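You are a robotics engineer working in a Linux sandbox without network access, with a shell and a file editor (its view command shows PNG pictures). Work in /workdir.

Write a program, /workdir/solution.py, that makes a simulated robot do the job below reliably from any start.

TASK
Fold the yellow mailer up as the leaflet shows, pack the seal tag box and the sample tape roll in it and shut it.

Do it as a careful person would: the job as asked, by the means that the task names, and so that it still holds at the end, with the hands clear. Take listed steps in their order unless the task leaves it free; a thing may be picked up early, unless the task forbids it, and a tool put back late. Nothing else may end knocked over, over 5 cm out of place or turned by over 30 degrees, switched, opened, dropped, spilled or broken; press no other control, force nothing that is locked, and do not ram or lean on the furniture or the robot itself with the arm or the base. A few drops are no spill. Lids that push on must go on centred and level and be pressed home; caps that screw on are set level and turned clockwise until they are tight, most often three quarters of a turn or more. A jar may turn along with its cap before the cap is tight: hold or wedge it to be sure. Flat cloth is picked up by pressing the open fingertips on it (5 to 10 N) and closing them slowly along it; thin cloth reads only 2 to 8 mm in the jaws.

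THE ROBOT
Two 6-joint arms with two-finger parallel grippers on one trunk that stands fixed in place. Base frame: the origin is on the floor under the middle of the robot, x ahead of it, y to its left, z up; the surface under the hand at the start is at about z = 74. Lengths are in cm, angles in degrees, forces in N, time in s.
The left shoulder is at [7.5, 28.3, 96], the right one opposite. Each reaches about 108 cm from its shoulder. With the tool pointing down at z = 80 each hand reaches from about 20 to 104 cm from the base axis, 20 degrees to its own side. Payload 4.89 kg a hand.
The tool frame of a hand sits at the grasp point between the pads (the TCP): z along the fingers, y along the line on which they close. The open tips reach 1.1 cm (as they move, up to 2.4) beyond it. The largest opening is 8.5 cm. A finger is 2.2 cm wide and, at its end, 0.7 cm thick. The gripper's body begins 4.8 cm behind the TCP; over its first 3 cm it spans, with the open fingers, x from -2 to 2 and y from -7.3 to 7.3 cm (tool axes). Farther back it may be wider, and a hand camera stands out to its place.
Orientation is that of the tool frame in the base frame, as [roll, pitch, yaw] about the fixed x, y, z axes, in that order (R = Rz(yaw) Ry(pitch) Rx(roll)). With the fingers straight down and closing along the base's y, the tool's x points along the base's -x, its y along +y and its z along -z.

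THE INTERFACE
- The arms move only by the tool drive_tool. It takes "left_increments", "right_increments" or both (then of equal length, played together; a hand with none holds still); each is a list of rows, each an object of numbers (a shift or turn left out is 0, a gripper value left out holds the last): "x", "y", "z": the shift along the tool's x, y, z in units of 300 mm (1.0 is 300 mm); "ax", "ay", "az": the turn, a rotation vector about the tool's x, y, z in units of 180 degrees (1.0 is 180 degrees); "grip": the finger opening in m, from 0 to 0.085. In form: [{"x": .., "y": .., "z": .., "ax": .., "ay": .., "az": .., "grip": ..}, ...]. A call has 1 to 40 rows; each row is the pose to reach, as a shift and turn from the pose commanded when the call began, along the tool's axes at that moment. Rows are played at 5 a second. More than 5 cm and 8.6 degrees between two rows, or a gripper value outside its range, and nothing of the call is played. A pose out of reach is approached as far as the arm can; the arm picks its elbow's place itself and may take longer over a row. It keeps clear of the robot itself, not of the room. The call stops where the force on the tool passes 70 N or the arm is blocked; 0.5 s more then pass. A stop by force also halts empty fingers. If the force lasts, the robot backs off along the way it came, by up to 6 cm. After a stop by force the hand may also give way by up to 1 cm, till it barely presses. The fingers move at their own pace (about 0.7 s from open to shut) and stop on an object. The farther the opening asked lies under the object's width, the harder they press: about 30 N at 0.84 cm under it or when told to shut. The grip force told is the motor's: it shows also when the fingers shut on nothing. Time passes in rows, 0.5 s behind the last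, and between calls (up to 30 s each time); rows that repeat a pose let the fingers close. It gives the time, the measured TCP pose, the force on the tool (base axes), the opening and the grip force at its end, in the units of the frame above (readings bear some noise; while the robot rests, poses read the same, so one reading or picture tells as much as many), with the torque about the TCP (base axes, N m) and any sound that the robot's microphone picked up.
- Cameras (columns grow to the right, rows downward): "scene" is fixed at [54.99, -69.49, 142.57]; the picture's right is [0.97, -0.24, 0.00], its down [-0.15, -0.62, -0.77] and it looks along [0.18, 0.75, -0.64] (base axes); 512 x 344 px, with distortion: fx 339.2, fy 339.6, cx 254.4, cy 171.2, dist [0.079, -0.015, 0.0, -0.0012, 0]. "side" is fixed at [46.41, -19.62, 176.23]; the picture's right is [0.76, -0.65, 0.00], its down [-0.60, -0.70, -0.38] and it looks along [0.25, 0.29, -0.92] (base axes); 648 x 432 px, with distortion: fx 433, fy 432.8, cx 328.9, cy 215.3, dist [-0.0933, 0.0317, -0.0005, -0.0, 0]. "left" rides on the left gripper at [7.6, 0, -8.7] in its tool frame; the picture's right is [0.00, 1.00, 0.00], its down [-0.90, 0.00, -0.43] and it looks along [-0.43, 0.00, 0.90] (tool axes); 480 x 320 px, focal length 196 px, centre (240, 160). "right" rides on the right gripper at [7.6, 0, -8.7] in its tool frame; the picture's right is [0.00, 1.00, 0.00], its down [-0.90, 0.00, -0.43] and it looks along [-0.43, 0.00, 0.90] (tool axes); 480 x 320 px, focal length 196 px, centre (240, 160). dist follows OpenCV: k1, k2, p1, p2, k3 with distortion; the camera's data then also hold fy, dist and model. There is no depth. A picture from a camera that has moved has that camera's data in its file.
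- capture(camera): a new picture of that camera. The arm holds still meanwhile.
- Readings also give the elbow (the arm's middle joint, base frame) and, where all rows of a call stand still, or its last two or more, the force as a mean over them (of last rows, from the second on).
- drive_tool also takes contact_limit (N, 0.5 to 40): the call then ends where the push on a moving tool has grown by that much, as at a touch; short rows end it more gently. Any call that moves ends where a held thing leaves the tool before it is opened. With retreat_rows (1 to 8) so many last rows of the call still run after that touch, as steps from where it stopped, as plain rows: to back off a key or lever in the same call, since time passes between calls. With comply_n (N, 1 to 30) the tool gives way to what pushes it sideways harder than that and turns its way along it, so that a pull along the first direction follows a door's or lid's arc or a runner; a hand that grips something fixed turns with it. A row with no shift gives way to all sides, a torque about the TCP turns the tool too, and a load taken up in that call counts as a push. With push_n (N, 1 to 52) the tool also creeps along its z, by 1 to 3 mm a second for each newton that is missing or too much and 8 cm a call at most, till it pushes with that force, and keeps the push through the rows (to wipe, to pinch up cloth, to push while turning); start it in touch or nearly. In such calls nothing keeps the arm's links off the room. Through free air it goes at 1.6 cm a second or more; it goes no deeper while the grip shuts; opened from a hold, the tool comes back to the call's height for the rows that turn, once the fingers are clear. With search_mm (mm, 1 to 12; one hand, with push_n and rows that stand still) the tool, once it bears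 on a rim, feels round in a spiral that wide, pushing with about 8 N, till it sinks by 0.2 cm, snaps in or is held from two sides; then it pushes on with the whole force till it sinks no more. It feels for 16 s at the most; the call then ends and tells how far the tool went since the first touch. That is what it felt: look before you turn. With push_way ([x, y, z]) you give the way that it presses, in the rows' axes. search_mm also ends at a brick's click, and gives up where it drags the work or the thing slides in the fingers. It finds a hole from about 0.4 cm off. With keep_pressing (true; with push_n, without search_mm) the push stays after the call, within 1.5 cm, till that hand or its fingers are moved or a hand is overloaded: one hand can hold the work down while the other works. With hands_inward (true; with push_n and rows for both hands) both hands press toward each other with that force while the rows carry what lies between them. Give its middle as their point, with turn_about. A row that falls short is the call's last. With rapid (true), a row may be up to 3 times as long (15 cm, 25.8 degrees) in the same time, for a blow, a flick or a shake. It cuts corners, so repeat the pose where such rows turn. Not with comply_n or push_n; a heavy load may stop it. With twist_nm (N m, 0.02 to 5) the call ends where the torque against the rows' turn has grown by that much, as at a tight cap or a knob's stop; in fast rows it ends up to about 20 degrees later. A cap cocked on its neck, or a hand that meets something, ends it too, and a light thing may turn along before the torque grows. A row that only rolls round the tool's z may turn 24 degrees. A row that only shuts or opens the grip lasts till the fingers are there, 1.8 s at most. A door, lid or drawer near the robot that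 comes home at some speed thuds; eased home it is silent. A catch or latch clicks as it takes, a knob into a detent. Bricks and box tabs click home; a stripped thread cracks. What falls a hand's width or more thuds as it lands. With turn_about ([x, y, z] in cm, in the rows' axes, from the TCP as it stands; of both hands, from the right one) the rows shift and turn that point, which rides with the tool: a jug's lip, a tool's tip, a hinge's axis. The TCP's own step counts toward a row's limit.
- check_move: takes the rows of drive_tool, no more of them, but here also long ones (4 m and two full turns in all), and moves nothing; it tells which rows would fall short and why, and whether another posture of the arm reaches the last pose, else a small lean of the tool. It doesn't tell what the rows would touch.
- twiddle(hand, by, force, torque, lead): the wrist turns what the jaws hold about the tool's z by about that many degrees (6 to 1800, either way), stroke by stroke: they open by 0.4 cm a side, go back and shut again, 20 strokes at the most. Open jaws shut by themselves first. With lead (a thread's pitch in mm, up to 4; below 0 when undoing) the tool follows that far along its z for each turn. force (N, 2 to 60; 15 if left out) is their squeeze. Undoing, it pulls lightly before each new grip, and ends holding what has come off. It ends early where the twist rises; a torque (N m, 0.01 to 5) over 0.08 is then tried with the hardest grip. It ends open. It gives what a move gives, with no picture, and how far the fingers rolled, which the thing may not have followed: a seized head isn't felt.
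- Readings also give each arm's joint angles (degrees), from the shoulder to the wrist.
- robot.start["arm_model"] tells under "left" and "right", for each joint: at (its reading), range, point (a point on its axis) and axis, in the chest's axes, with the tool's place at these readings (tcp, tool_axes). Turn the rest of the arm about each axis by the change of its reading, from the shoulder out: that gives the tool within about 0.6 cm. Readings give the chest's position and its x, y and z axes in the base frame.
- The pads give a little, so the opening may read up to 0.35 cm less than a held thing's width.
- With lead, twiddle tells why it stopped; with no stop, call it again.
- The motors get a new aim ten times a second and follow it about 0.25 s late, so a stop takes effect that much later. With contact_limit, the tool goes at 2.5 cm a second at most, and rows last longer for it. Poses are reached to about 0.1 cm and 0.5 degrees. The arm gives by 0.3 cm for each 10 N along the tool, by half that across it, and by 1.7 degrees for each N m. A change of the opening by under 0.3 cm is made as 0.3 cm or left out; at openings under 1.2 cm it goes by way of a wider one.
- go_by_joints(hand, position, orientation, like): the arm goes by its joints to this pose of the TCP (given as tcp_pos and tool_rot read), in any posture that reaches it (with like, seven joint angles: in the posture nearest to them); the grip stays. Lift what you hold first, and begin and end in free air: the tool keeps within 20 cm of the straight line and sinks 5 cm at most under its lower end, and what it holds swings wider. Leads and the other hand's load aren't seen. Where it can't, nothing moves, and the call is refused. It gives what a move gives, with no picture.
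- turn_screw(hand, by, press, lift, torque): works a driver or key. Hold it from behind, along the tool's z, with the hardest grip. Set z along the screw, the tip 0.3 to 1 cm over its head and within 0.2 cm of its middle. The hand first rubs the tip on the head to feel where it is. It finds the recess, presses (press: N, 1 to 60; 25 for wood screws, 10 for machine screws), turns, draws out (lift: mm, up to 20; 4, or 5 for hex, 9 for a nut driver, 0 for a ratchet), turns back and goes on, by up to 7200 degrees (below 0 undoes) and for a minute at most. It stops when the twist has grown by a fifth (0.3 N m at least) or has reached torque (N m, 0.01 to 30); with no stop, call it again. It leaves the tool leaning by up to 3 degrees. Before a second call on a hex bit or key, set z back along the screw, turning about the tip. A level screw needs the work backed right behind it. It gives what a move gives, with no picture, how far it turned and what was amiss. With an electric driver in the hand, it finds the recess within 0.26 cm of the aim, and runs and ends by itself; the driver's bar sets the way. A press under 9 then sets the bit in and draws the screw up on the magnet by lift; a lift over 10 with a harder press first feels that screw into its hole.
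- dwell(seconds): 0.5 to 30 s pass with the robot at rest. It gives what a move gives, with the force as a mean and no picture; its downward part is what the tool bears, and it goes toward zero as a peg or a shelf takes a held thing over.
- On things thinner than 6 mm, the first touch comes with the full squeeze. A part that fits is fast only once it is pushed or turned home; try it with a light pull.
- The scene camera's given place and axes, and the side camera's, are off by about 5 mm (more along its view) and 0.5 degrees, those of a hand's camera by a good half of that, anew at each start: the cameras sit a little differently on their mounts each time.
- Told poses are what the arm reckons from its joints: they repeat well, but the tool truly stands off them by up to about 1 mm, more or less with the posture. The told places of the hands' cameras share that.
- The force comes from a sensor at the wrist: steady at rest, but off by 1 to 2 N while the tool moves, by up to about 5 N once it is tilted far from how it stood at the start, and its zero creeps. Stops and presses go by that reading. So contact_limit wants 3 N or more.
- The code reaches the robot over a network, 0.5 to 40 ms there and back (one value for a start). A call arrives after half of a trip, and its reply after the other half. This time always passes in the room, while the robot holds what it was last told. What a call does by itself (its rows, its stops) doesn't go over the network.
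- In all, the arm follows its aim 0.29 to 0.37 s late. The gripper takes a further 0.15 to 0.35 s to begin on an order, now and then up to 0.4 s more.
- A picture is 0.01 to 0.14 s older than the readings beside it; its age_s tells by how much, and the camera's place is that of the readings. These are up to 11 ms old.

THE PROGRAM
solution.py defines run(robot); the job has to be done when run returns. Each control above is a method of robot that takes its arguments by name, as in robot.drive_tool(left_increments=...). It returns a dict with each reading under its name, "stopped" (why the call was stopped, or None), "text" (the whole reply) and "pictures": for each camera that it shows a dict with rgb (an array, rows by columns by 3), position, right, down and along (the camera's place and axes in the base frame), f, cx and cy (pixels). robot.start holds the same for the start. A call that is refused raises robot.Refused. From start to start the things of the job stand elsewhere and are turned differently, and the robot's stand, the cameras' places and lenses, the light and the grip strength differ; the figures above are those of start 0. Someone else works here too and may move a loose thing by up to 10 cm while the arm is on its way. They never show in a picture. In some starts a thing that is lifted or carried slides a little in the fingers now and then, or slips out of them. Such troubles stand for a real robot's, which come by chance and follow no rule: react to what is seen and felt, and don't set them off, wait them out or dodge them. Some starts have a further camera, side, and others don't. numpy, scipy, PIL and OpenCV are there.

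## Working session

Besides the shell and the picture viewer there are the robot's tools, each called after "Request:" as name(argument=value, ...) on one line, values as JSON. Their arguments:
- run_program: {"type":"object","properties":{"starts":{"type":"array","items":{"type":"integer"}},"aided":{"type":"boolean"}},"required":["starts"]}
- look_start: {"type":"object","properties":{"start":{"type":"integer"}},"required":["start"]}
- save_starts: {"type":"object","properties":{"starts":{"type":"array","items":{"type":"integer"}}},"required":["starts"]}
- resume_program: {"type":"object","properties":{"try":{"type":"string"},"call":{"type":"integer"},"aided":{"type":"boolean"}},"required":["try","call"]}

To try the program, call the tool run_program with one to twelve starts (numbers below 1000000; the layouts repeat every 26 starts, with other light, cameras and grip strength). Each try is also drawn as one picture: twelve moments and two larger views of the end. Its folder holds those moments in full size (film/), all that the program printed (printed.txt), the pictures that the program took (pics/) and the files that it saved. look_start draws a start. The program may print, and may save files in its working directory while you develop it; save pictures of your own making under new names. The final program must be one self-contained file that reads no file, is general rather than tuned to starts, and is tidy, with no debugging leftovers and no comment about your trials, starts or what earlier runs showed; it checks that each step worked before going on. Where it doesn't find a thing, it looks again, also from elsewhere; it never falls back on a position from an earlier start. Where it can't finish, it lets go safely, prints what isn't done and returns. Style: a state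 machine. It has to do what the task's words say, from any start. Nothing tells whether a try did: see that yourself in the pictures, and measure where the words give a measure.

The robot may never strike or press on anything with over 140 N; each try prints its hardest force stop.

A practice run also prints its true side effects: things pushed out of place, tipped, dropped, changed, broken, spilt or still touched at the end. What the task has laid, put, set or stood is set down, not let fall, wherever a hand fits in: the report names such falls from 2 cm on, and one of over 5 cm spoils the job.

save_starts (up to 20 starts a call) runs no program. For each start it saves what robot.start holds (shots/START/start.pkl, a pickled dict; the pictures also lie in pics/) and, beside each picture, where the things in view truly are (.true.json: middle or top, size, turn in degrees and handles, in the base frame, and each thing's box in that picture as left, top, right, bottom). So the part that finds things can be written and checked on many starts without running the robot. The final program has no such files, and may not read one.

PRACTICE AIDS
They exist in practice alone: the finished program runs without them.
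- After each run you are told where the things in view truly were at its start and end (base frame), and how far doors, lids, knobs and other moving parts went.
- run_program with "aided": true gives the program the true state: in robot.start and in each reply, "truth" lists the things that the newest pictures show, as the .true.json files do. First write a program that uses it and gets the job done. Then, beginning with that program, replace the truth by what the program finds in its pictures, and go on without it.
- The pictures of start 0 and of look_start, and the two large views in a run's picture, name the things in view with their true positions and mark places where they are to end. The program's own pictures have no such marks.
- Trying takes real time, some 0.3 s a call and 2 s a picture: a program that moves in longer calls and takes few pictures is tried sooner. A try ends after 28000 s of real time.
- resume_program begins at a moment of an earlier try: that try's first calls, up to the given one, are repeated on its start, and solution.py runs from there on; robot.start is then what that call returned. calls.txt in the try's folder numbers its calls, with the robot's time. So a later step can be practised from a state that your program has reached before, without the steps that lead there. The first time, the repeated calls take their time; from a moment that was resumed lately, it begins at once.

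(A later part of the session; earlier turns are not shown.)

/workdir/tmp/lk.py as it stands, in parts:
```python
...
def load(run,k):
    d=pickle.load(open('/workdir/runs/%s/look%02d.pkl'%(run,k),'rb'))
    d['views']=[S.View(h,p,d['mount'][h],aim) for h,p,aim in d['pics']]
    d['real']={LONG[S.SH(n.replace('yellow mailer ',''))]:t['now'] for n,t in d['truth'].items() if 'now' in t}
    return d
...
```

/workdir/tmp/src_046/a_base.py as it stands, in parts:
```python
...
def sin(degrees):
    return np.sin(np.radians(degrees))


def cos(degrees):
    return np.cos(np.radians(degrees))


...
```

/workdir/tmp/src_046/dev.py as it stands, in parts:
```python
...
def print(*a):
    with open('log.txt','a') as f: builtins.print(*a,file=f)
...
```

Request:
run_program(starts=[113,19,49,15,16,17], aided=true)

```text
start 113: the program ran to its end; ended at 696 s after 346 calls; force stops 0; side effects: none; picture: runs/048_start113/film.png
truly, at the start (base frame, cm): yellow mailer middle [74.7, 5.9, 74.1], turned -73.0 degrees; seal tag box middle [66.5, 47.0, 74.8], turned -109.0 degrees; yellow mailer inside top [75.0, 6.1, 74.3], turned -73.0 degrees; sample tape roll middle [59.7, -0.8, 74.9], turned -19.0 degrees; yellow mailer left inner wall middle [69.0, 24.2, 74.1], turned to -0.0 degrees (shut 90.0, open 0.0); yellow mailer left wall top middle [70.0, 21.0, 74.1], turned to -0.0 degrees (shut 90.0, open 0.0); yellow mailer left outer wall middle [71.0, 17.8, 74.1], turned to -0.0 degrees (shut 90.0, open 0.0); yellow mailer left back ear middle [79.0, 19.1, 74.1], turned to 0.0 degrees (shut 90.0, open 0.0); yellow mailer left front ear middle [63.6, 14.3, 74.1], turned to -0.0 degrees (shut 90.0, open 0.0); yellow mailer left lid wing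 middle [87.1, 20.7, 74.1], turned to 0.0 degrees (shut 90.0, open 0.0); yellow mailer right front ear middle [70.3, -7.2, 74.1], turned to -0.0 degrees (shut 90.0, open 0.0); yellow mailer front wall middle [66.9, 3.5, 74.1], turned to 0.0 degrees (shut 90.0, open 0.0); yellow mailer right wall top middle [79.4, -9.1, 74.1], turned to -0.0 degrees (shut 90.0, open 0.0); yellow mailer right outer wall middle [78.4, -5.9, 74.1], turned to -0.0 degrees (shut 90.0, open 0.0); yellow mailer right inner wall middle [80.3, -12.3, 74.1], turned to -0.0 degrees (shut 90.0, open 0.0); yellow mailer back wall middle [82.5, 8.4, 74.1], turned to -0.0 degrees (shut 90.0, open 0.0)
truly, at the end (base frame, cm): yellow mailer right wall top middle [61.6, -8.7, 80.3], turned to 88.0 degrees (shut 90.0, open 0.0); yellow mailer left wall top middle [61.7, 9.4, 80.3], turned to 88.0 degrees (shut 90.0, open 0.0); yellow mailer right outer wall middle [61.6, -9.0, 77.2], turned to 89.5 degrees (shut 90.0, open 0.0); yellow mailer left outer wall middle [61.7, 9.7, 77.2], turned to 89.5 degrees (shut 90.0, open 0.0); yellow mailer right lid wing middle [61.8, -7.9, 77.8], turned to 89.6 degrees (shut 90.0, open 0.0); yellow mailer left lid wing middle [61.8, 8.5, 77.8], turned to 90.1 degrees (shut 90.0, open 0.0); yellow mailer right inner wall middle [61.6, -8.3, 77.3], turned to 91.3 degrees (shut 90.0, open 0.0); yellow mailer left inner wall middle [61.7, 9.0, 77.3], turned to 91.3 degrees (shut 90.0, open 0.0); yellow mailer lid middle [61.7, 0.3, 80.0], turned to 91.4 degrees (shut 90.0, open 0.0); yellow mailer back wall middle [66.7, 0.3, 77.2], turned to 91.2 degrees (shut 90.0, open 0.0); yellow mailer front wall middle [56.5, 0.4, 77.2], turned to 89.2 degrees (shut 90.0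, open 0.0)
truly, parts that move: yellow mailer left inner wall turns from 90 (shut) to 0 (open) degrees: -0 at the start, -0 to 110.5 on the way, 91.3 at the end; yellow mailer left wall top turns from 90 (shut) to 0 (open) degrees: -0 at the start, -0.3 to 98.1 on the way, 88 at the end; yellow mailer left outer wall turns from 90 (shut) to 0 (open) degrees: -0 at the start, -0 to 90.4 on the way, 89.5 at the end; yellow mailer left back ear turns from 90 (shut) to 0 (open) degrees: 0 at the start, -58.5 to 146.2 on the way, 89.5 at the end; yellow mailer left front ear turns from 90 (shut) to 0 (open) degrees: -0 at the start, -0 to 157.2 on the way, 89.4 at the end; yellow mailer left lid wing turns from 90 (shut) to 0 (open) degrees: 0 at the start, 0 to 164.1 on the way, 90.1 at the end; yellow mailer right front ear turns from 90 (shut) to 0 (open) degrees: -0 at the start, -0 to 151.8 on the way, 89.4 at the end; yellow mailer front wall turns from 90 (shut) to 0 (open) degrees: 0 at the start, 0 to 101.3 on the way, 89.2 at the end

start 19: the program ran to its end; ended at 680 s after 337 calls; force stops 0; side effects: none; picture: runs/048_start19/film.png
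truly, at the start (base frame, cm): yellow mailer middle [78.0, 8.0, 74.1], turned -103.0 degrees; seal tag box middle [68.1, 27.9, 74.8], turned 145.0 degrees; yellow mailer inside top [78.4, 7.9, 74.3], turned -103.0 degrees; sample tape roll middle [78.1, -21.2, 74.9], turned -95.0 degrees; yellow mailer left front ear middle [72.7, 20.8, 74.1], turned to -0.0 degrees (shut 90.0, open 0.0); yellow mailer front wall middle [70.1, 9.8, 74.1], turned to 0.0 degrees (shut 90.0, open 0.0); yellow mailer left wall top middle [81.5, 23.4, 74.1], turned to -0.0 degrees (shut 90.0, open 0.0); yellow mailer left inner wall middle [82.3, 26.6, 74.1], turned to -0.0 degrees (shut 90.0, open 0.0); yellow mailer left outer wall middle [80.8, 20.1, 74.1], turned to -0.0 degrees (shut 90.0, open 0.0); yellow mailer right front ear middle [67.7, -1.2, 74.1], turned to -0.0 degrees (shut 90.0, open 0.0); yellow mailer left back ear middle [88.4, 17.2, 74.1], turned to 0.0 degrees (shut 90.0, open 0.0)
truly, at the end (base frame, cm): yellow mailer left wall top middle [66.6, 9.6, 80.2], turned to 91.1 degrees (shut 90.0, open 0.0); yellow mailer right wall top middle [66.5, -8.5, 80.2], turned to 91.0 degrees (shut 90.0, open 0.0); yellow mailer left outer wall middle [66.6, 9.9, 77.2], turned to 89.5 degrees (shut 90.0, open 0.0); yellow mailer right outer wall middle [66.5, -8.8, 77.2], turned to 89.5 degrees (shut 90.0, open 0.0); yellow mailer left inner wall middle [66.6, 9.2, 77.3], turned to 88.2 degrees (shut 90.0, open 0.0); yellow mailer right inner wall middle [66.5, -8.1, 77.3], turned to 88.4 degrees (shut 90.0, open 0.0); yellow mailer lid middle [66.6, 0.5, 80.0], turned to 91.5 degrees (shut 90.0, open 0.0); yellow mailer back wall middle [71.6, 0.5, 77.2], turned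 to 91.2 degrees (shut 90.0, open 0.0); yellow mailer front wall middle [61.3, 0.6, 77.2], turned to 89.2 degrees (shut 90.0, open 0.0)
truly, parts that move: yellow mailer left front ear turns from 90 (shut) to 0 (open) degrees: -0 at the start, -0 to 155.2 on the way, 89.4 at the end; yellow mailer front wall turns from 90 (shut) to 0 (open) degrees: 0 at the start, 0 to 102.5 on the way, 89.2 at the end; yellow mailer left wall top turns from 90 (shut) to 0 (open) degrees: -0 at the start, -0.3 to 98.1 on the way, 91.1 at the end; yellow mailer left inner wall turns from 90 (shut) to 0 (open) degrees: -0 at the start, -0 to 109.2 on the way, 88.2 at the end; yellow mailer left outer wall turns from 90 (shut) to 0 (open) degrees: -0 at the start, -0 to 90.4 on the way, 89.5 at the end; yellow mailer right front ear turns from 90 (shut) to 0 (open) degrees: -0 at the start, -0 to 154.6 on the way, 89.4 at the end; yellow mailer left back ear turns from 90 (shut) to 0 (open) degrees: 0 at the start, -53.2 to 147.8 on the way, 89.5 at the end; yellow mailer right inner wall turns from 90 (shut) to 0 (open) degrees: -0 at the start, -0 to 109.4 on the way, 88.4 at the end

start 49: the program ran to its end; ended at 680 s after 329 calls; force stops 0; side effects: none; picture: runs/048_start49/film.png
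truly, at the start (base frame, cm): yellow mailer middle [76.6, -15.7, 74.1], turned -40.0 degrees; seal tag box middle [78.0, 20.3, 74.8], turned 121.0 degrees; yellow mailer inside top [76.9, -15.4, 74.3], turned -40.0 degrees; sample tape roll middle [73.4, -45.1, 74.9], turned -119.0 degrees; yellow mailer front wall middle [71.4, -22.0, 74.1], turned to 0.0 degrees (shut 90.0, open 0.0); yellow mailer left inner wall middle [62.0, -3.5, 74.1], turned to -0.0 degrees (shut 90.0, open 0.0); yellow mailer right front ear middle [80.2, -29.1, 74.1], turned to -0.0 degrees (shut 90.0, open 0.0); yellow mailer left front ear middle [62.8, -14.7, 74.1], turned to -0.0 degrees (shut 90.0, open 0.0); yellow mailer left wall top middle [64.5, -5.6, 74.1], turned to -0.0 degrees (shut 90.0, open 0.0); yellow mailer left outer wall middle [67.1, -7.8, 74.1], turned to -0.0 degrees (shut 90.0, open 0.0); yellow mailer left back ear middle [73.1, -2.3, 74.1], turned to 0.0 degrees (shut 90.0, open 0.0); yellow mailer left lid wing middle [79.0, 3.5, 74.1], turned to 0.0 degrees (shut 90.0, open 0.0); yellow mailer right outer wall middle [86.2, -23.6, 74.1], turned to -0.0 degrees (shut 90.0, open 0.0); yellow mailer right wall top middle [88.8, -25.8, 74.1], turned to -0.0 degrees (shut 90.0, open 0.0); yellow mailer right inner wall middle [91.3, -27.9, 74.1], turned to -0.0 degrees (shut 90.0, open 0.0)
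truly, at the end (base frame, cm): yellow mailer right wall top middle [66.7, -8.7, 80.3], turned to 88.6 degrees (shut 90.0, open 0.0); yellow mailer left wall top middle [66.7, 9.4, 80.2], turned to 90.8 degrees (shut 90.0, open 0.0); yellow mailer right outer wall middle [66.7, -9.0, 77.2], turned to 89.5 degrees (shut 90.0, open 0.0); yellow mailer left outer wall middle [66.7, 9.7, 77.2], turned to 89.5 degrees (shut 90.0, open 0.0); yellow mailer right lid wing middle [66.9, -7.9, 77.8], turned to 89.4 degrees (shut 90.0, open 0.0); yellow mailer left lid wing middle [66.8, 8.6, 77.8], turned to 89.0 degrees (shut 90.0, open 0.0); yellow mailer right inner wall middle [66.7, -8.3, 77.3], turned to 90.8 degrees (shut 90.0, open 0.0); yellow mailer left inner wall middle [66.7, 9.0, 77.3], turned to 88.5 degrees (shut 90.0, open 0.0); yellow mailer lid middle [66.7, 0.3, 80.0], turned to 91.4 degrees (shut 90.0, open 0.0); yellow mailer back wall middle [71.8, 0.3, 77.2], turned to 91.2 degrees (shut 90.0, open 0.0); yellow mailer tuck flap middle [61.8, 0.3, 77.1], turned to 88.1 degrees (shut 90.0, open 0.0); yellow mailer front wall middle [61.5, 0.3, 77.2], turned to 89.2 degrees (shut 90.0, open 0.0)
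truly, parts that move: yellow mailer front wall turns from 90 (shut) to 0 (open) degrees: 0 at the start, 0 to 99.9 on the way, 89.2 at the end; yellow mailer left inner wall turns from 90 (shut) to 0 (open) degrees: -0 at the start, -0 to 109.8 on the way, 88.5 at the end; yellow mailer right front ear turns from 90 (shut) to 0 (open) degrees: -0 at the start, -0 to 156 on the way, 89.4 at the end; yellow mailer left front ear turns from 90 (shut) to 0 (open) degrees: -0 at the start, -0 to 154 on the way, 89.4 at the end; yellow mailer left wall top turns from 90 (shut) to 0 (open) degrees: -0 at the start, -0.2 to 98.1 on the way, 90.8 at the end; yellow mailer left outer wall turns from 90 (shut) to 0 (open) degrees: -0 at the start, -0 to 90.4 on the way, 89.5 at the end; yellow mailer left back ear turns from 90 (shut) to 0 (open) degrees: 0 at the start, -55.2 to 148.2 on the way, 89.5 at the end; yellow mailer left lid wing turns from 90 (shut) to 0 (open) degrees: 0 at the start, 0 to 162 on the way, 89 at the end

start 15: the program ran to its end; ended at 700 s after 349 calls; force stops 0; side effects: none; picture: runs/048_start15/film.png
truly, at the start (base frame, cm): yellow mailer middle [78.1, 6.0, 74.1], turned -21.0 degrees; seal tag box middle [68.0, 34.6, 74.8], turned 118.0 degrees; yellow mailer inside top [78.2, 6.4, 74.3], turned -21.0 degrees; sample tape roll middle [81.6, -19.7, 74.9], turned 112.0 degrees; yellow mailer left inner wall middle [60.3, 13.0, 74.1], turned to -0.0 degrees (shut 90.0, open 0.0); yellow mailer left lid wing middle [74.3, 25.0, 74.1], turned to 0.0 degrees (shut 90.0, open 0.0); yellow mailer left back ear middle [70.5, 17.6, 74.1], turned to 0.0 degrees (shut 90.0, open 0.0); yellow mailer left wall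 top middle [63.4, 11.8, 74.1], turned to -0.0 degrees (shut 90.0, open 0.0); yellow mailer left outer wall middle [66.5, 10.5, 74.1], turned to -0.0 degrees (shut 90.0, open 0.0); yellow mailer left front ear middle [64.6, 2.6, 74.1], turned to -0.0 degrees (shut 90.0, open 0.0); yellow mailer front wall middle [75.1, -1.6, 74.1], turned to 0.0 degrees (shut 90.0, open 0.0); yellow mailer lid middle [84.0, 21.2, 74.1], turned to -0.0 degrees (shut 90.0, open 0.0); yellow mailer right front ear middle [85.6, -5.6, 74.1], turned to -0.0 degrees (shut 90.0, open 0.0); yellow mailer back wall middle [81.0, 13.7, 74.1], turned to -0.0 degrees (shut 90.0, open 0.0); yellow mailer tuck flap middle [86.8, 28.3, 74.1], turned to -0.0 degrees (shut 90.0, open 0.0)
truly, at the end (base frame, cm): yellow mailer left wall top middle [66.6, 9.2, 80.3], turned to 89.0 degrees (shut 90.0, open 0.0); yellow mailer right wall top middle [66.8, -8.8, 80.3], turned to 89.9 degrees (shut 90.0, open 0.0); yellow mailer left outer wall middle [66.6, 9.6, 77.2], turned to 89.5 degrees (shut 90.0, open 0.0); yellow mailer right outer wall middle [66.8, -9.1, 77.2], turned to 89.5 degrees (shut 90.0, open 0.0); yellow mailer left lid wing middle [66.8, 8.4, 77.8], turned to 90.1 degrees (shut 90.0, open 0.0); yellow mailer left inner wall middle [66.6, 8.8, 77.3], turned to 90.3 degrees (shut 90.0, open 0.0); yellow mailer right inner wall middle [66.8, -8.4, 77.3], turned to 89.4 degrees (shut 90.0, open 0.0); yellow mailer lid middle [66.7, 0.2, 80.0], turned to 91.4 degrees (shut 90.0, open 0.0); yellow mailer back wall middle [71.8, 0.2, 77.2], turned to 91.2 degrees (shut 90.0, open 0.0); yellow mailer front wall middle [61.5, 0.2, 77.2], turned to 89.2 degrees (shut 90.0, open 0.0)
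truly, parts that move: yellow mailer left inner wall turns from 90 (shut) to 0 (open) degrees: -0 at the start, -0 to 108.9 on the way, 90.3 at the end; yellow mailer left lid wing turns from 90 (shut) to 0 (open) degrees: 0 at the start, 0 to 164.3 on the way, 90.1 at the end; yellow mailer left back ear turns from 90 (shut) to 0 (open) degrees: 0 at the start, -58.4 to 148.8 on the way, 89.5 at the end; yellow mailer left wall top turns from 90 (shut) to 0 (open) degrees: -0 at the start, -0.2 to 98 on the way, 89 at the end; yellow mailer left outer wall turns from 90 (shut) to 0 (open) degrees: -0 at the start, -0 to 90.4 on the way, 89.5 at the end; yellow mailer left front ear turns from 90 (shut) to 0 (open) degrees: -0 at the start, -0 to 154.7 on the way, 89.4 at the end; yellow mailer front wall turns from 90 (shut) to 0 (open) degrees: 0 at the start, 0 to 98.9 on the way, 89.2 at the end; yellow mailer lid turns from 90 (shut) to 0 (open) degrees: -0 at the start, -8.9 to 91.4 on the way, 91.4 at the end

start 16: the program ran to its end; ended at 669 s after 327 calls; force stops 1, the hardest at 70 N; side effects: none; picture: runs/048_start16/film.png
truly, at the start (base frame, cm): yellow mailer middle [77.3, 0.6, 74.1], turned -143.0 degrees; seal tag box middle [71.7, 28.0, 74.8], turned 50.0 degrees; yellow mailer inside top [77.6, 0.2, 74.3], turned -143.0 degrees; sample tape roll middle [72.0, -41.9, 74.9], turned 125.0 degrees; yellow mailer right front ear middle [63.5, 0.1, 74.1], turned to -0.0 degrees (shut 90.0, open 0.0); yellow mailer front wall middle [72.4, 7.1, 74.1], turned to 0.0 degrees (shut 90.0, open 0.0); yellow mailer right inner wall middle [62.2, -11.0, 74.1], turned to -0.0 degrees (shut 90.0, open 0.0); yellow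 mailer right lid wing middle [78.9, -18.7, 74.1], turned to 0.0 degrees (shut 90.0, open 0.0); yellow mailer right wall top middle [64.8, -9.0, 74.1], turned to -0.0 degrees (shut 90.0, open 0.0); yellow mailer right back ear middle [73.3, -12.7, 74.1], turned to 0.0 degrees (shut 90.0, open 0.0); yellow mailer left front ear middle [81.4, 13.8, 74.1], turned to -0.0 degrees (shut 90.0, open 0.0); yellow mailer right outer wall middle [67.5, -7.0, 74.1], turned to -0.0 degrees (shut 90.0, open 0.0)
truly, at the end (base frame, cm): yellow mailer left wall top middle [66.3, 9.8, 80.2], turned to 90.6 degrees (shut 90.0, open 0.0); yellow mailer right wall top middle [66.9, -8.3, 80.3], turned to 88.9 degrees (shut 90.0, open 0.0); yellow mailer left outer wall middle [66.2, 10.1, 77.2], turned to 89.5 degrees (shut 90.0, open 0.0); yellow mailer right outer wall middle [66.9, -8.6, 77.2], turned to 89.5 degrees (shut 90.0, open 0.0); yellow mailer left lid wing middle [66.4, 9.0, 77.8], turned to 89.3 degrees (shut 90.0, open 0.0); yellow mailer right lid wing middle [67.0, -7.5, 77.8], turned to 89.0 degrees (shut 90.0, open 0.0); yellow mailer left inner wall middle [66.3, 9.4, 77.3], turned to 88.7 degrees (shut 90.0, open 0.0); yellow mailer right inner wall middle [66.8, -7.9, 77.3], turned to 90.5 degrees (shut 90.0, open 0.0); yellow mailer lid middle [66.6, 0.8, 80.0], turned to 91.5 degrees (shut 90.0, open 0.0); yellow mailer back wall middle [71.6, 0.9, 77.2], turned to 91.2 degrees (shut 90.0, open 0.0); yellow mailer tuck flap middle [61.7, 0.6, 77.1], turned to 88.1 degrees (shut 90.0, open 0.0); yellow mailer front wall middle [61.4, 0.6, 77.2], turned to 89.2 degrees (shut 90.0, open 0.0)
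truly, parts that move: yellow mailer right front ear turns from 90 (shut) to 0 (open) degrees: -0 at the start, -0 to 151.7 on the way, 89.4 at the end; yellow mailer front wall turns from 90 (shut) to 0 (open) degrees: 0 at the start, 0 to 100.5 on the way, 89.2 at the end; yellow mailer right inner wall turns from 90 (shut) to 0 (open) degrees: -0 at the start, -0 to 109.9 on the way, 90.5 at the end; yellow mailer right lid wing turns from 90 (shut) to 0 (open) degrees: 0 at the start, 0 to 159.5 on the way, 89 at the end; yellow mailer right wall top turns from 90 (shut) to 0 (open) degrees: -0 at the start, -0 to 97.3 on the way, 88.9 at the end; yellow mailer right back ear turns from 90 (shut) to 0 (open) degrees: 0 at the start, -57.1 to 147.7 on the way, 89.5 at the end; yellow mailer left front ear turns from 90 (shut) to 0 (open) degrees: -0 at the start, -0 to 157.4 on the way, 89.4 at the end; yellow mailer right outer wall turns from 90 (shut) to 0 (open) degrees: -0 at the start, -0 to 90.4 on the way, 89.5 at the end

start 17: the program ran to its end; ended at 661 s after 331 calls; force stops 0; side effects: none; picture: runs/048_start17/film.png
truly, at the start (base frame, cm): yellow mailer middle [73.3, 2.7, 74.1], turned -93.0 degrees; seal tag box middle [83.5, 32.9, 74.8], turned -37.0 degrees; yellow mailer inside top [73.7, 2.7, 74.3], turned -93.0 degrees; sample tape roll middle [74.7, -29.5, 74.9], turned -14.0 degrees; yellow mailer right front ear middle [64.7, -8.2, 74.1], turned to -0.0 degrees (shut 90.0, open 0.0); yellow mailer right inner wall middle [72.4, -16.4, 74.1], turned to -0.0 degrees (shut 90.0, open 0.0); yellow mailer right wall top middle [72.6, -13.1, 74.1], turned to -0.0 degrees (shut 90.0, open 0.0); yellow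 mailer right outer wall middle [72.7, -9.7, 74.1], turned to -0.0 degrees (shut 90.0, open 0.0); yellow mailer left inner wall middle [74.2, 21.7, 74.1], turned to -0.0 degrees (shut 90.0, open 0.0); yellow mailer front wall middle [65.1, 3.1, 74.1], turned to 0.0 degrees (shut 90.0, open 0.0); yellow mailer left front ear middle [65.8, 14.3, 74.1], turned to -0.0 degrees (shut 90.0, open 0.0); yellow mailer left wall top middle [74.0, 18.4, 74.1], turned to -0.0 degrees (shut 90.0, open 0.0); yellow mailer left outer wall middle [73.9, 15.1, 74.1], turned to -0.0 degrees (shut 90.0, open 0.0); yellow mailer right back ear middle [80.8, -8.9, 74.1], turned to 0.0 degrees (shut 90.0, open 0.0); yellow mailer left back ear middle [81.9, 13.5, 74.1], turned to 0.0 degrees (shut 90.0, open 0.0); yellow mailer back wall middle [81.5, 2.3, 74.1], turned to -0.0 degrees (shut 90.0, open 0.0)
truly, at the end (base frame, cm): yellow mailer left wall top middle [66.6, 9.4, 80.2], turned to 91.4 degrees (shut 90.0, open 0.0); yellow mailer right wall top middle [66.8, -8.7, 80.3], turned to 89.5 degrees (shut 90.0, open 0.0); yellow mailer left outer wall middle [66.6, 9.7, 77.2], turned to 89.5 degrees (shut 90.0, open 0.0); yellow mailer right outer wall middle [66.8, -9.0, 77.2], turned to 89.5 degrees (shut 90.0, open 0.0); yellow mailer right lid wing middle [66.9, -7.9, 77.8], turned to 89.0 degrees (shut 90.0, open 0.0); yellow mailer left inner wall middle [66.6, 9.0, 77.3], turned to 87.9 degrees (shut 90.0, open 0.0); yellow mailer right inner wall middle [66.8, -8.3, 77.3], turned to 89.8 degrees (shut 90.0, open 0.0); yellow mailer lid middle [66.7, 0.3, 80.0], turned to 91.5 degrees (shut 90.0, open 0.0); yellow mailer back wall middle [71.7, 0.4, 77.2], turned to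 91.1 degrees (shut 90.0, open 0.0); yellow mailer front wall middle [61.5, 0.3, 77.2], turned to 89.3 degrees (shut 90.0, open 0.0)
truly, parts that move: yellow mailer right front ear turns from 90 (shut) to 0 (open) degrees: -0 at the start, -0 to 152.7 on the way, 89.4 at the end; yellow mailer right inner wall turns from 90 (shut) to 0 (open) degrees: -0 at the start, -0 to 110.6 on the way, 89.8 at the end; yellow mailer right wall top turns from 90 (shut) to 0 (open) degrees: -0 at the start, -0 to 97.9 on the way, 89.5 at the end; yellow mailer right outer wall turns from 90 (shut) to 0 (open) degrees: -0 at the start, -0 to 90.4 on the way, 89.5 at the end; yellow mailer left inner wall turns from 90 (shut) to 0 (open) degrees: -0 at the start, -0 to 109.9 on the way, 87.9 at the end; yellow mailer front wall turns from 90 (shut) to 0 (open) degrees: 0 at the start, 0 to 101.2 on the way, 89.3 at the end; yellow mailer left front ear turns from 90 (shut) to 0 (open) degrees: -0 at the start, -0 to 155.8 on the way, 89.4 at the end; yellow mailer left wall top turns from 90 (shut) to 0 (open) degrees: -0 at the start, -0.2 to 98.1 on the way, 91.4 at the end
```

```bash
cd /workdir; for s in 113 19 49 15 16 17; do echo "#### $s"; awk '/== pack/{f=1} /== wing/{f=0} /== seat_ends/{f=1} f' runs/048_start$s/log.txt | grep -v "^\*" | sed -E 's/ [a-z]{1,4}=-?[0-9]+//g' | cut -c1-150; done; grep -n -B12 -A14 "STOP" runs/048_start16/log.txt | cut -c1-220
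```

```text
#### 113
== pack 
  grip 4.54 20.6    L [ 0. -1.  1.] R [-0.  1.  0.]
   STOP stopped in row 18 (left hand): the force on the tool changed by as much as was asked; the commanded 
  set down 0.22    L [1. 1. 0.] R [-1.  1. -0.]
  packed d[-0.15 -0.15] -0.3 stb[-2.05  0.29  1.1 ] str[33.36  3.58  0.9 ] L [ 1.  1. -0.] R [-0.  0. -0.]
  seal tag box 0.68 [-1.77  0.35] 0 [-4.09  0.56]    L [ 1.  0. -0.] R [-0.  0.  0.]
== make_room 
  packed d[-0.49 -0.08] -0.2  stb[-4.99  0.46  1.1 ] str[33.41  3.66  0.9 ] L [ 1.  0. -0.] R [-0.  0.  0.]
  seal tag box 0.62 [-3.51  0.13] 0 [-5.81 -1.2 ]    L [ 1.  0. -0.] R [0. 1. 0.]
== make_room 
  packed d[-0.17 -0.08] -0.2  stb[-4.95  0.38  1.1 ] str[33.84  3.72  0.9 ] L [ 1.  0. -0.] R [-0.  1. -0.]
  seal tag box 0.64 [-3.89  0.22] 0 [-6.19 -1.58]    L [ 1.  0. -0.] R [-0.  0.  0.]
  sample tape roll 0.84 [34.23  3.95] 0 [31.43 37.03]    L [ 1.  0. -0.] R [-0.  0.  0.]
== pack 
  grip 5.54 22.1    L [1. 0. 0.] R [ 0. -1.  0.]
  set down 0.00    L [1. 1. 0.] R [0. 0. 4.]
  packed d[-0.1  -0.07] -0.3  stb[-5.34  0.48  1.1 ] str[1.46 0.29 1.2 ] L [1. 0. 0.] R [-1.  0.  0.]
  seal tag box 0.65 [-4.36  0.2 ] 0 [-6.67 -2.06]    L [ 0.  0. -0.] R [-2.  0.  0.]
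  sample tape roll 0.70 [1.71 0.39] 0 [-1.09  4.51]    L [ 0.  0. -0.] R [-2.  0.  0.]
== seat_ends 
  pressed d[ 0.02 -0.08] -0.3  L [ 1. -2.  9.] R [-0.  1.  0.]
  pressed d[ 0.04 -0.07] -0.4   L [1. 0. 0.] R [-1. -1.  8.]
The mailer is folded, packed and shut.
#### 19
== pack 
  grip 4.51 12.0    L [ 1. -0.  0.] R [ 0. -0.  0.]
   STOP stopped in row 18 (left hand): the force on the tool changed by as much as was asked; the commanded 
  set down 0.21    L [1. 0. 1.] R [-0. -0. -0.]
  packed d[-0.03 -0.1 ] 0.2  stb[-2.04  0.24  1.1 ] str[33.47  9.12  0.9 ] L [ 1. -0. -0.] R [ 0.  0. -0.]
  seal tag box 0.87 [-2.33  0.4 ] 0 [-4.64 -0.02]    L [0. 1. 0.] R [ 0. -0.  0.]
== make_room 
  packed d[-0.56 -0.12] -0.2  stb[-5.14  0.22  1.1 ] str[33.46  9.09  0.9 ] L [1. 0. 0.] R [-0. -0. -0.]
  seal tag box 0.77 [-4.96  0.38] -2 [-7.38 -2.54]    L [-0. -0.  0.] R [ 0. -0. -0.]
  sample tape roll 0.83 [34.25  9.6 ] 0 [31.45 37.05]    L [-0. -0.  0.] R [ 0. -0. -0.]
== pack 
  grip 5.57 20.5    L [1. 0. 0.] R [0. 0. 0.]
   STOP stopped in row 18 (right hand): the force on the tool changed by as much as was asked; the commanded
  set down 0.11    L [0. 0. 0.] R [0. 1. 0.]
  packed d[-0.03 -0.1 ] 0.5  stb[-5.25  0.19  1.1 ] str[1.65 0.04 1.2 ] L [ 1. -0.  0.] R [ 0.  1. -1.]
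  seal tag box 0.77 [-5.7   0.35] -2 [-8.13 -3.27]    L [0. 0. 0.] R [-0. -0.  0.]
  sample tape roll 0.77 [1.32 0.22] 0 [-1.48  4.12]    L [0. 0. 0.] R [-0. -0.  0.]
== seat_ends 
  pressed d[-0.02 -0.05] -0.3   L [0. 1. 8.] R [1. 0. 0.]
  pressed d[-0.01 -0.04] -0.2   L [-0.  0. -0.] R [ 1. -2.  7.]
The mailer is folded, packed and shut.
#### 49
== pack 
  grip 4.53 17.4    L [ 0. -1.  2.] R [-0.  0.  0.]
  set down 0.00    L [-0. -1.  5.] R [-0. -0.  1.]
  packed d[-0.   -0.06] 0.1  stb[-2.01  0.21  1.1 ] str[44.9   6.68  0.9 ] L [ 0. -1.  0.] R [-0. -0.  1.]
  seal tag box 0.89 [-2.23  0.33] 0 [-4.55  0.09]    L [-0. -0. -1.] R [0. 0. 1.]
== make_room 
  packed d[-0.48 -0.07] -0.2  stb[-4.89  0.39  1.1 ] str[44.92  6.68  0.9 ] L [ 0. -0. -0.] R [0. 1. 1.]
  seal tag box 0.91 [-4.68  0.46] -4 [-7.24 -2.13]    L [ 0. -0.  0.] R [ 1. -1.  1.]
  sample tape roll 0.88 [45.78  6.99] 0 [42.98 48.58]    L [ 0. -0.  0.] R [ 1. -1.  1.]
== pack 
  grip 5.55 18.0    L [ 0. -0.  0.] R [0. 1. 1.]
   STOP stopped in row 18 (right hand): the force on the tool changed by as much as was asked; the commanded
  set down 0.83    L [-0. -0.  0.] R [1. 1. 3.]
  packed d[0.03 0.  ] 0.2  stb[-4.77  0.45  1.1 ] str[1.53 0.08 1.2 ] L [ 0. -0.  0.] R [1. 1. 1.]
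  seal tag box 0.85 [-4.67  0.45] -4 [-7.19 -2.16]    L [-0. -1. -0.] R [0. 0. 0.]
  sample tape roll 0.79 [1.35 0.11] 0 [-1.45  4.15]    L [-0. -1. -0.] R [0. 0. 0.]
== seat_ends 
  pressed d[0.07 0.  ] -0.0   L [-0. -2.  6.] R [-0. -0.  1.]
  pressed d[0.08 0.  ] -0.2   L [ 0. -0. -0.] R [ 0. -2.  8.]
The mailer is folded, packed and shut.
#### 15
== pack 
  grip 4.48 22.5    L [0. 1. 0.] R [0. 0. 1.]
   STOP stopped in row 18 (left hand): the force on the tool changed by as much as was asked; the commanded 
  set down 0.21    L [1. 1. 0.] R [1. 0. 1.]
  packed d[-0.14  0.01] -0.1  stb[-2.07  0.28  1.1 ] str[33.4   9.09  0.9 ] L [ 1.  1. -0.] R [ 1. -0.  1.]
  seal tag box 0.88 [-2.12  0.26] 0 [-4.43  0.2 ]    L [ 0.  1. -0.] R [ 0. -0.  1.]
== make_room 
  packed d[-0.52  0.03] -0.2  stb[-5.02  0.3   1.1 ] str[33.45  9.11  0.9 ] L [ 1.  1. -1.] R [ 0. -0.  1.]
  seal tag box 0.90 [-4.72  0.31] -4 [-7.24 -2.19]    L [0. 0. 0.] R [ 1. -0.  1.]
  sample tape roll 0.89 [34.27  9.39] -0 [31.47 37.07]    L [0. 0. 0.] R [ 1. -0.  1.]
== pack 
  grip 5.60 23.5    L [1. 0. 0.] R [1. 0. 2.]
   STOP stopped in row 18 (right hand): the force on the tool changed by as much as was asked; the commanded
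  set down 0.82    L [ 1. -0.  0.] R [0. 0. 2.]
  packed d[-0.08  0.08] -0.3  stb[-4.97  0.36  1.1 ] str[1.33 0.25 1.2 ] L [1. 0. 0.] R [ 1. -0.  1.]
  seal tag box 0.84 [-4.74  0.37] -3 [-7.21 -2.28]    L [-0.  0.  0.] R [ 1. -1.  1.]
  sample tape roll 0.78 [1.31 0.17] -0 [-1.49  4.11]    L [-0.  0.  0.] R [ 1. -1.  1.]
== seat_ends 
  pressed d[-0.06 -0.01] -0.2   L [ 0. -2.  7.] R [0. 0. 1.]
  pressed d[-0.07  0.01] 0.0   L [1. 0. 0.] R [ 1. -2.  8.]
The mailer is folded, packed and shut.
#### 16
== pack 
  grip 4.51 15.0    L [ 1. -1.  1.] R [-1.  1.  0.]
  set down 0.00    L [ 0. -0.  4.] R [-1.  0.  0.]
  packed d[-0.07 -0.08] -0.2 stb[-2.15  0.21  1.1 ] str[41.98  5.05  0.9 ] L [ 0.  0. -0.] R [-1.  1.  1.]
  seal tag box 0.86 [-1.87  0.31] -1 [-4.21  0.47]    L [1. 0. 1.] R [-0.  0. -1.]
== make_room 
  packed d[-0.69 -0.04] -0.7  stb[-5.12  0.33  1.1 ] str[41.91  5.04  0.9 ] L [ 1.  0. -0.] R [-0.  1. -0.]
  seal tag box 0.87 [-4.27  0.37] -4 [-6.8  -1.73]    L [0. 0. 0.] R [-0.  1. -0.]
  sample tape roll 0.86 [42.9   5.63] 0 [40.1 45.7]    L [0. 0. 0.] R [-0.  1. -0.]
== pack 
  grip 5.52 18.2    L [ 0. -0.  0.] R [-1.  0.  1.]
   STOP stopped in row 18 (right hand): the force on the tool passed its limit at 70 N (the readings are fro
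pack: stopped in row 18 (right hand): the force on the tool passed its limit at 70 N (the readings are from after the stop); the commanded pose is now
== recover 
  seal tag box 0.85 [-4.62  0.37] -4 [-7.19 -2.06]    L [0. 0. 0.] R [-0.  0. -0.]
  sample tape roll 0.77 [1.42 0.41] -0 [-1.38  4.22]    L [0. 0. 0.] R [-0.  0. -0.]
== seat_ends 
  pressed d[-0.08 -0.16] -0.3   L [-1. -2.  8.] R [-0.  1.  0.]
  pressed d[-0.06 -0.15] -0.1   L [0. 1. 1.] R [-1. -1.  9.]
The mailer is folded, packed and shut.
#### 17
== pack 
  grip 4.56 10.6    L [-1. -0.  1.] R [-0. -0.  1.]
  set down 0.00    L [-0. -1.  4.] R [-0. -0.  0.]
  packed d[-0.01 -0.06] -0.1 stb[-2.01  0.17  1.1 ] str[33.58  9.18  0.9 ] L [-0.  0.  1.] R [-0. -0.  1.]
  seal tag box 0.87 [-1.79  0.28] -0 [-4.1   0.53]    L [-0. -0.  0.] R [-0. -1.  0.]
== make_room 
  packed d[-0.48 -0.04] -0.7  stb[-5.02  0.38  1.1 ] str[33.58  9.21  0.9 ] L [-1.  0.  0.] R [-0. -0.  1.]
  seal tag box 0.87 [-4.41  0.39] -5 [-6.99 -1.83]    L [ 0. -0.  0.] R [-0. -0.  0.]
  sample tape roll 0.76 [34.27  9.55] 0 [31.47 37.07]    L [ 0. -0.  0.] R [-0. -0.  0.]
== pack 
  grip 5.54 18.6    L [1. 0. 0.] R [-1. -1.  1.]
   STOP stopped in row 18 (right hand): the force on the tool changed by as much as was asked; the commanded
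  set down 0.73    L [-0.  0.  0.] R [-1. -2.  0.]
  packed d[-0.14  0.  ] -0.1  stb[-4.99  0.41  1.1 ] str[1.51 0.24 1.2 ] L [-0. -0.  0.] R [-1. -1.  1.]
  seal tag box 0.90 [-4.74  0.42] -5 [-7.31 -2.16]    L [-0. -0.  0.] R [-0. -1.  0.]
  sample tape roll 0.76 [1.9  0.25] 0 [-0.9  4.7]    L [-0. -0.  0.] R [-0. -1.  0.]
== seat_ends 
  pressed d[0.02 0.02] -0.4   L [-1. -1.  6.] R [-0.  0.  1.]
  pressed d[0.03 0.03] -0.2   L [-0. -0.  0.] R [-0. -1.  6.]
The mailer is folded, packed and shut.
16-== crease  t=65 c=38
17-  lifted d[-0.05  2.63] 0.1 t61 bw=60 fw=5  L [-0. -2. 20.] R [ 1. -1.  2.]
18-   # resync left 0.9
19-== walls  t=99 c=49
20-*9 seen 0.98 back=24 front=-5 (64.9 -0.2 -88.7) d[-0.21  0.03] -0.4 bw=24 fw=1 
21-  lid up d[-0.19  0.06] -0.3 bw=86 fw=1 lid=8  L [-4. -7. 36.] R [-0.  2.  1.]
22-*10 seen 0.98 back=41 front=-5 (65.0 -0.2 -89.1) d[-0.23 -0.04] 0.0 bw=40 fw=1 
23-  front up d[-0.23  0.1 ] 0.3 bw=40 fw=100  L [-2. -2. 34.] R [ 1. -4.  0.]
24-   # resync left 1.7
25-*11 seen 0.98 back=41 front=49 (65.1 -0.2 -88.2) d[-0.2  -0.04] -0.2  
26-== overfold  t=156 c=76
27-  back over d[-0.2  -0.05] -0.3 bw=156 fw=50 lbe=-57 lid=2 rbe=-57  L [ 2. -3. 29.] R [-1. -1.  8.]
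28:   STOP stopped in row 5 (left hand): the held thing left the tool; the commanded pose is now the measured o
29-*12 seen 0.97 back=91 front=49 (65.1 -0.1 -88.3) d[-0.06 -0.04] -0.2 bw=91 lbe=-27 lid=1 rbe=-27 
30-== ears -1 t=200 c=92
31-  pinched 0.27    L [ 0. -0.  0.] R [0. 0. 1.]
32-  front upright d[-0.09  0.13] -0.1 bw=87 fw=87 rbe=-27  L [ 0. -0.  0.] R [1. 1. 2.]
33-  ear over d[-0.06  0.18] -0.5 bw=77 lbe=146  L [-0. -1. -0.] R [0. 1. 1.]
34-  ear over d[-0.11  0.08] 0.1 lbe=80 lfe=157  L [-1.  2. -0.] R [-1. -1.  2.]
35-*13 seen 0.98 back=77 front=86 lbe=70 lfe=86 (65.3 0.3 -88.2) d[ 0.24 -0.12] -0.2 bw=78 fw=87 lbe=80 lfe=86 rbe=-27 
36-*14 seen 0.97 back=78 front=49 (65.5 0.1 -88.2) d[-0.22 -0.06] -0.2 bw=78 lbe=80 lfe=86 rbe=-27 
37-== ears 1 t=259 c=116
38-  pinched 0.27    L [ 2. -1.  4.] R [-1.  0. -1.]
39-  front upright d[-0.27 -0.05] -0.2 bw=79 lfe=86  L [-1. -0.  3.] R [-1.  0. -1.]
40-  ear over d[-0.36  0.02] 0.5 rbe=148  L [-0. -1.  3.] R [ 0. -1.  1.]
41-  ear over d[-0.34 -0.04] -0.0 rbe=81 rfe=152  L [-1. -0.  3.] R [-0.  2. -0.]
42-*15 seen 0.98 back=78 front=86 rbe=70 rfe=86 (65.7 0.2 -88.1) d[-0.22 -0.23] -0.0 bw=78 fw=88 lbe=80 lfe=86 rbe=81 rfe=83 
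--
69-  grip 4.51 15.0    L [ 1. -1.  1.] R [-1.  1.  0.]
70-  set down 0.00    L [ 0. -0.  4.] R [-1.  0.  0.]
71-  packed d[-0.07 -0.08] -0.2 rwt=89 stb[-2.15  0.21  1.1 ] str[41.98  5.05  0.9 ] L [ 0.  0. -0.] R [-1.  1.  1.]
72-*22 seen 0.96 lid=1 tuck=-1 (66.7 -0.0 -89.6) d[-0.16 -0.1 ] -0.4 lbe=89 liw=86 low=90 lwt=93 rbe=89 riw=90 row=90 rwt=89 
73-  seal tag box 0.86 [-1.87  0.31] -1 [-4.21  0.47]    L [1. 0. 1.] R [-0.  0. -1.]
74-== make_room  t=474 c=222
75-  packed d[-0.69 -0.04] -0.7  stb[-5.12  0.33  1.1 ] str[41.91  5.04  0.9 ] L [ 1.  0. -0.] R [-0.  1. -0.]
76-*23 seen 0.96 lid=1 tuck=-2 (66.7 0.6 -90.0) d[-0.04 -0.05] -0.3 lbe=89 liw=86 low=90 lwt=93 rbe=89 riw=90 row=90 rwt=89 
77-  seal tag box 0.87 [-4.27  0.37] -4 [-6.8  -1.73]    L [0. 0. 0.] R [-0.  1. -0.]
78-  sample tape roll 0.86 [42.9   5.63] 0 [40.1 45.7]    L [0. 0. 0.] R [-0.  1. -0.]
79-== pack  t=487 c=233
80-  grip 5.52 18.2    L [ 0. -0.  0.] R [-1.  0.  1.]
81:   STOP stopped in row 18 (right hand): the force on the tool passed its limit at 70 N (the readings are fro
82-pack: stopped in row 18 (right hand): the force on the tool passed its limit at 70 N (the readings are from after the stop); the commanded pose is now the measured one
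83-== recover  t=508 c=242
84-*25 seen 0.96 lid=1 tuck=-1 (66.7 0.7 -89.9) d[-0.08 -0.06] -0.4 lbe=89 liw=86 low=90 lwt=93 rbe=89 riw=90 row=90 rwt=89 
85-  seal tag box 0.85 [-4.62  0.37] -4 [-7.19 -2.06]    L [0. 0. 0.] R [-0.  0. -0.]
86-  sample tape roll 0.77 [1.42 0.41] -0 [-1.38  4.22]    L [0. 0. 0.] R [-0.  0. -0.]
87-== wing 1 t=518 c=249
88-  pinched 0.97    L [ 1. -1.  1.] R [-1.  0. -0.]
89-  wing over d[-0.2  0.1] 0.7 lid=-4 liw=88 rlw=160  L [-0.  1.  1.] R [ 0. -0.  1.]
90-*26 seen 0.96 lid=0 tuck=-2 rw=88 (66.8 0.7 -89.2) d[-0.15 -0.04] -0.2 lbe=89 lid=-2 liw=88 low=90 lwt=92 rbe=89 riw=90 rlw=88 row=90 rwt=89 
91-== wing -1 t=546 c=263
92-  pinched 0.97    L [1. 0. 1.] R [-0. -0.  2.]
93-  wing over d[ 0.03 -0.11] -0.3 llw=163 rlw=87  L [-1.  0. -0.] R [0. 1. 2.]
94-*27 seen 0.96 lid=0 tuck=-3 lw=88 (66.7 0.6 -88.9) d[-0.06 -0.04] -0.2 lbe=89 lid=-1 liw=88 llw=89 low=90 lwt=92 rbe=89 riw=91 rlw=87 row=90 rwt=88 
95-== tuck  t=574 c=277
```

```bash
cd /workdir; awk '/^def hand_parts/{f=1} /^def filled/{f=0} f' src/c_vision.py; python3 - <<'P'
import pickle,glob,numpy as np
for s in (113,19,49,15,16,17):
    out=[]
    for f in sorted(glob.glob(f'runs/048_start{s}/look*.pkl')):
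        d=pickle.load(open(f,'rb'))
        t=d['truth']; 
        if d['true'] and 'seal tag box' in t:
            x,y,yaw=d['true']; b=t['seal tag box']; c,sn=np.cos(np.radians(yaw)),np.sin(np.radians(yaw))
            dx,dy=b['centre'][0]-x,b['centre'][1]-y; u,v=c*dx+sn*dy,-sn*dx+c*dy
            if abs(u)<9: out.append('%s u%.2f v%.2f yaw%.0f'%(f[-6:-4],u,v,(b['yaw']-yaw)%180-90))
    print(s,' | '.join(out[:6]))
print(b); print(t.get('sample tape roll'))
P
grep -h "set down" runs/044_*/log.txt | awk '{printf "%s ",$3}'; echo; cat tmp/geo2.py | head -40
```

```text
def hand_parts(opening, own):
    """Boxes, in the tool's axes, that enclose a hand; its own camera sees only the fingers."""
    half, tip = opening / 2, tip_reach(opening)
    parts = []
    for side in (-1, 1):
        parts += [((-1.2, 1.2), (side * (half - 0.1), side * (half + 1.0)), (tip - 4, tip + 0.1)),
                  ((-1.4, 1.4), (side * (half - 0.6), side * (half + 3.4)), (tip - 7, tip - 3.3)),
                  ((-2, 2), (0, side * 7.5), (-9, -4.5))]
    if not own:
        parts += [((-6.5, 10), (-4.6, 4.6), (-12, -7.8))]
        parts += [((-5, 5), (-5, 5), (z - 8, z)) for z in (-8, -16, -24)]
    return [np.array(list(product(*part))) for part in parts]


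113 23 u-1.90 v0.40 yaw0 | 24 u-4.50 v0.50 yaw-4 | 25 u-4.77 v0.44 yaw-5 | 26 u-4.77 v0.44 yaw-5 | 27 u-5.24 v0.54 yaw-4 | 28 u-5.26 v0.56 yaw-4
19 23 u-2.00 v0.34 yaw-0 | 24 u-4.57 v0.30 yaw-3 | 25 u-4.57 v0.30 yaw-3 | 26 u-5.23 v0.30 yaw-3 | 27 u-5.23 v0.30 yaw-3 | 28 u-5.14 v0.34 yaw-3
49 22 u-2.00 v0.30 yaw0 | 23 u-4.40 v0.44 yaw-4 | 24 u-4.41 v0.44 yaw-4 | 25 u-4.80 v0.44 yaw-4 | 26 u-4.73 v0.40 yaw-3 | 27 u-4.74 v0.44 yaw-4
15 24 u-1.93 v0.28 yaw1 | 25 u-4.50 v0.26 yaw-4 | 26 u-4.50 v0.26 yaw-4 | 27 u-4.87 v0.30 yaw-3 | 28 u-4.86 v0.31 yaw-3 | 29 u-4.80 v0.36 yaw-2
16 22 u-2.07 v0.30 yaw0 | 23 u-4.44 v0.31 yaw-4 | 24 u-4.43 v0.31 yaw-4 | 25 u-4.84 v0.31 yaw-4 | 26 u-4.76 v0.25 yaw-5 | 27 u-4.80 v0.31 yaw-4
17 23 u-2.03 v0.22 yaw0 | 24 u-4.54 v0.35 yaw-4 | 25 u-4.54 v0.35 yaw-4 | 26 u-4.84 v0.41 yaw-5 | 27 u-4.87 v0.50 yaw-4 | 28 u-4.73 v0.50 yaw-4
{'name': 'seal tag box', 'centre': [67.0, 5.1, 75.1], 'size': [7.2, 4.6, 1.7], 'yaw': -4.0, 'tilt': 0, 'foot_top_z': [74.3, 76.0]}
{'name': 'sample tape roll', 'centre': [66.9, -1.3, 75.2], 'size': [5.6, 5.6, 1.8], 'yaw': -11.0, 'tilt': 0, 'foot_top_z': [74.3, 76.1]}
0.00 0.14 0.00 0.27 0.00 0.21 0.00 0.00 0.00 0.18 0.00 0.00 0.00 0.00 0.24 0.19 0.15 0.30 0.00 0.00 0.22 0.00 0.00 4.34 1.30 
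import sys; sys.path.insert(0,'/workdir')
from vis0 import *
import glob
from scipy.optimize import minimize
poses=json.load(open('tmp/poses.json'))
S=30; ur=(-24,24); vr=(-13,29)
def yel(im):
    im=im.astype(np.float32); return ((im[...,0]+im[...,1])/2-im[...,2])
ims=[]
for k in range(26):
    p=poses[str(k)] if isinstance(poses,dict) else poses[k]
    for cam in ('side','scene'):
        f=glob.glob('shots/%d/pics/*_%s.png'%(k,cam))[0]; c=load(f)
        ims.append((k,cam,rectify(c,p,ur,vr,10)))
Y=[yel(i[2]) for i in ims]; Y=[y/np.percentile(y,85) for y in Y]
ref=np.median(Y,0).astype(np.float32)
for it in range(2):
    out=[];col=[]
    for y,i in zip(Y,ims):
        W=np.eye(2,3,dtype=np.float32)
        try: cc,W=cv2.findTransformECC(ref,y.astype(np.float32),W,cv2.MOTION_AFFINE,(3,40,1e-4),None,3)
        except cv2.error: continue
        if cc>.93:
            out.append(cv2.warpAffine(y,W,y.shape[::-1],flags=cv2.INTER_LINEAR+cv2.WARP_INVERSE_MAP)); col.append(cv2.warpAffine(i[2],W,y.shape[::-1],flags=cv2.INTER_LINEAR+cv2.WARP_INVERSE_MAP))
    ref=np.mean(out,0).astype(np.float32); print(len(out))
im=cv2.resize(np.mean(col,0).astype(np.float32),None,fx=2.6,fy=2.6,interpolation=cv2.INTER_CUBIC)
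im=np.clip(im*1.3,0,255).astype(np.uint8)[:,:,::-1].copy()
for u in range(-24,24,2): cv2.line(im,(int((u+24)*26),0),(int((u+24)*26),2000),(255,200,100),1); cv2.putText(im,str(u),(int((u+24)*26)+2,12),0,.4,(255,255,255),1)
for v in range(-12,29,2): cv2.line(im,(0,int((29-v)*26)),(2000,int((29-v)*26)),(255,200,100),1); cv2.putText(im,str(v),(2,int((29-v)*26)-2),0,.4,(255,255,255),1)
cv2.imwrite('tmp/a.png',im); np.save('tmp/ref.npy',ref)
r=(ref+ref[:,::-1])/2
for v in np.arange(11,27.1,.5):
    row=r[int(round((29-v)*10))][240:]; lo,hi=np.median(row[160:]),np.median(r[int((29-16)*10)][240:300]); t=(row-lo)/(hi-lo); i=np.argmax(t<.5); print(v,round((i-1+(t[i-1]-.5)/(t[i-1]-t[i]+1e-9)+.5)/10,2),end=' | ')
```

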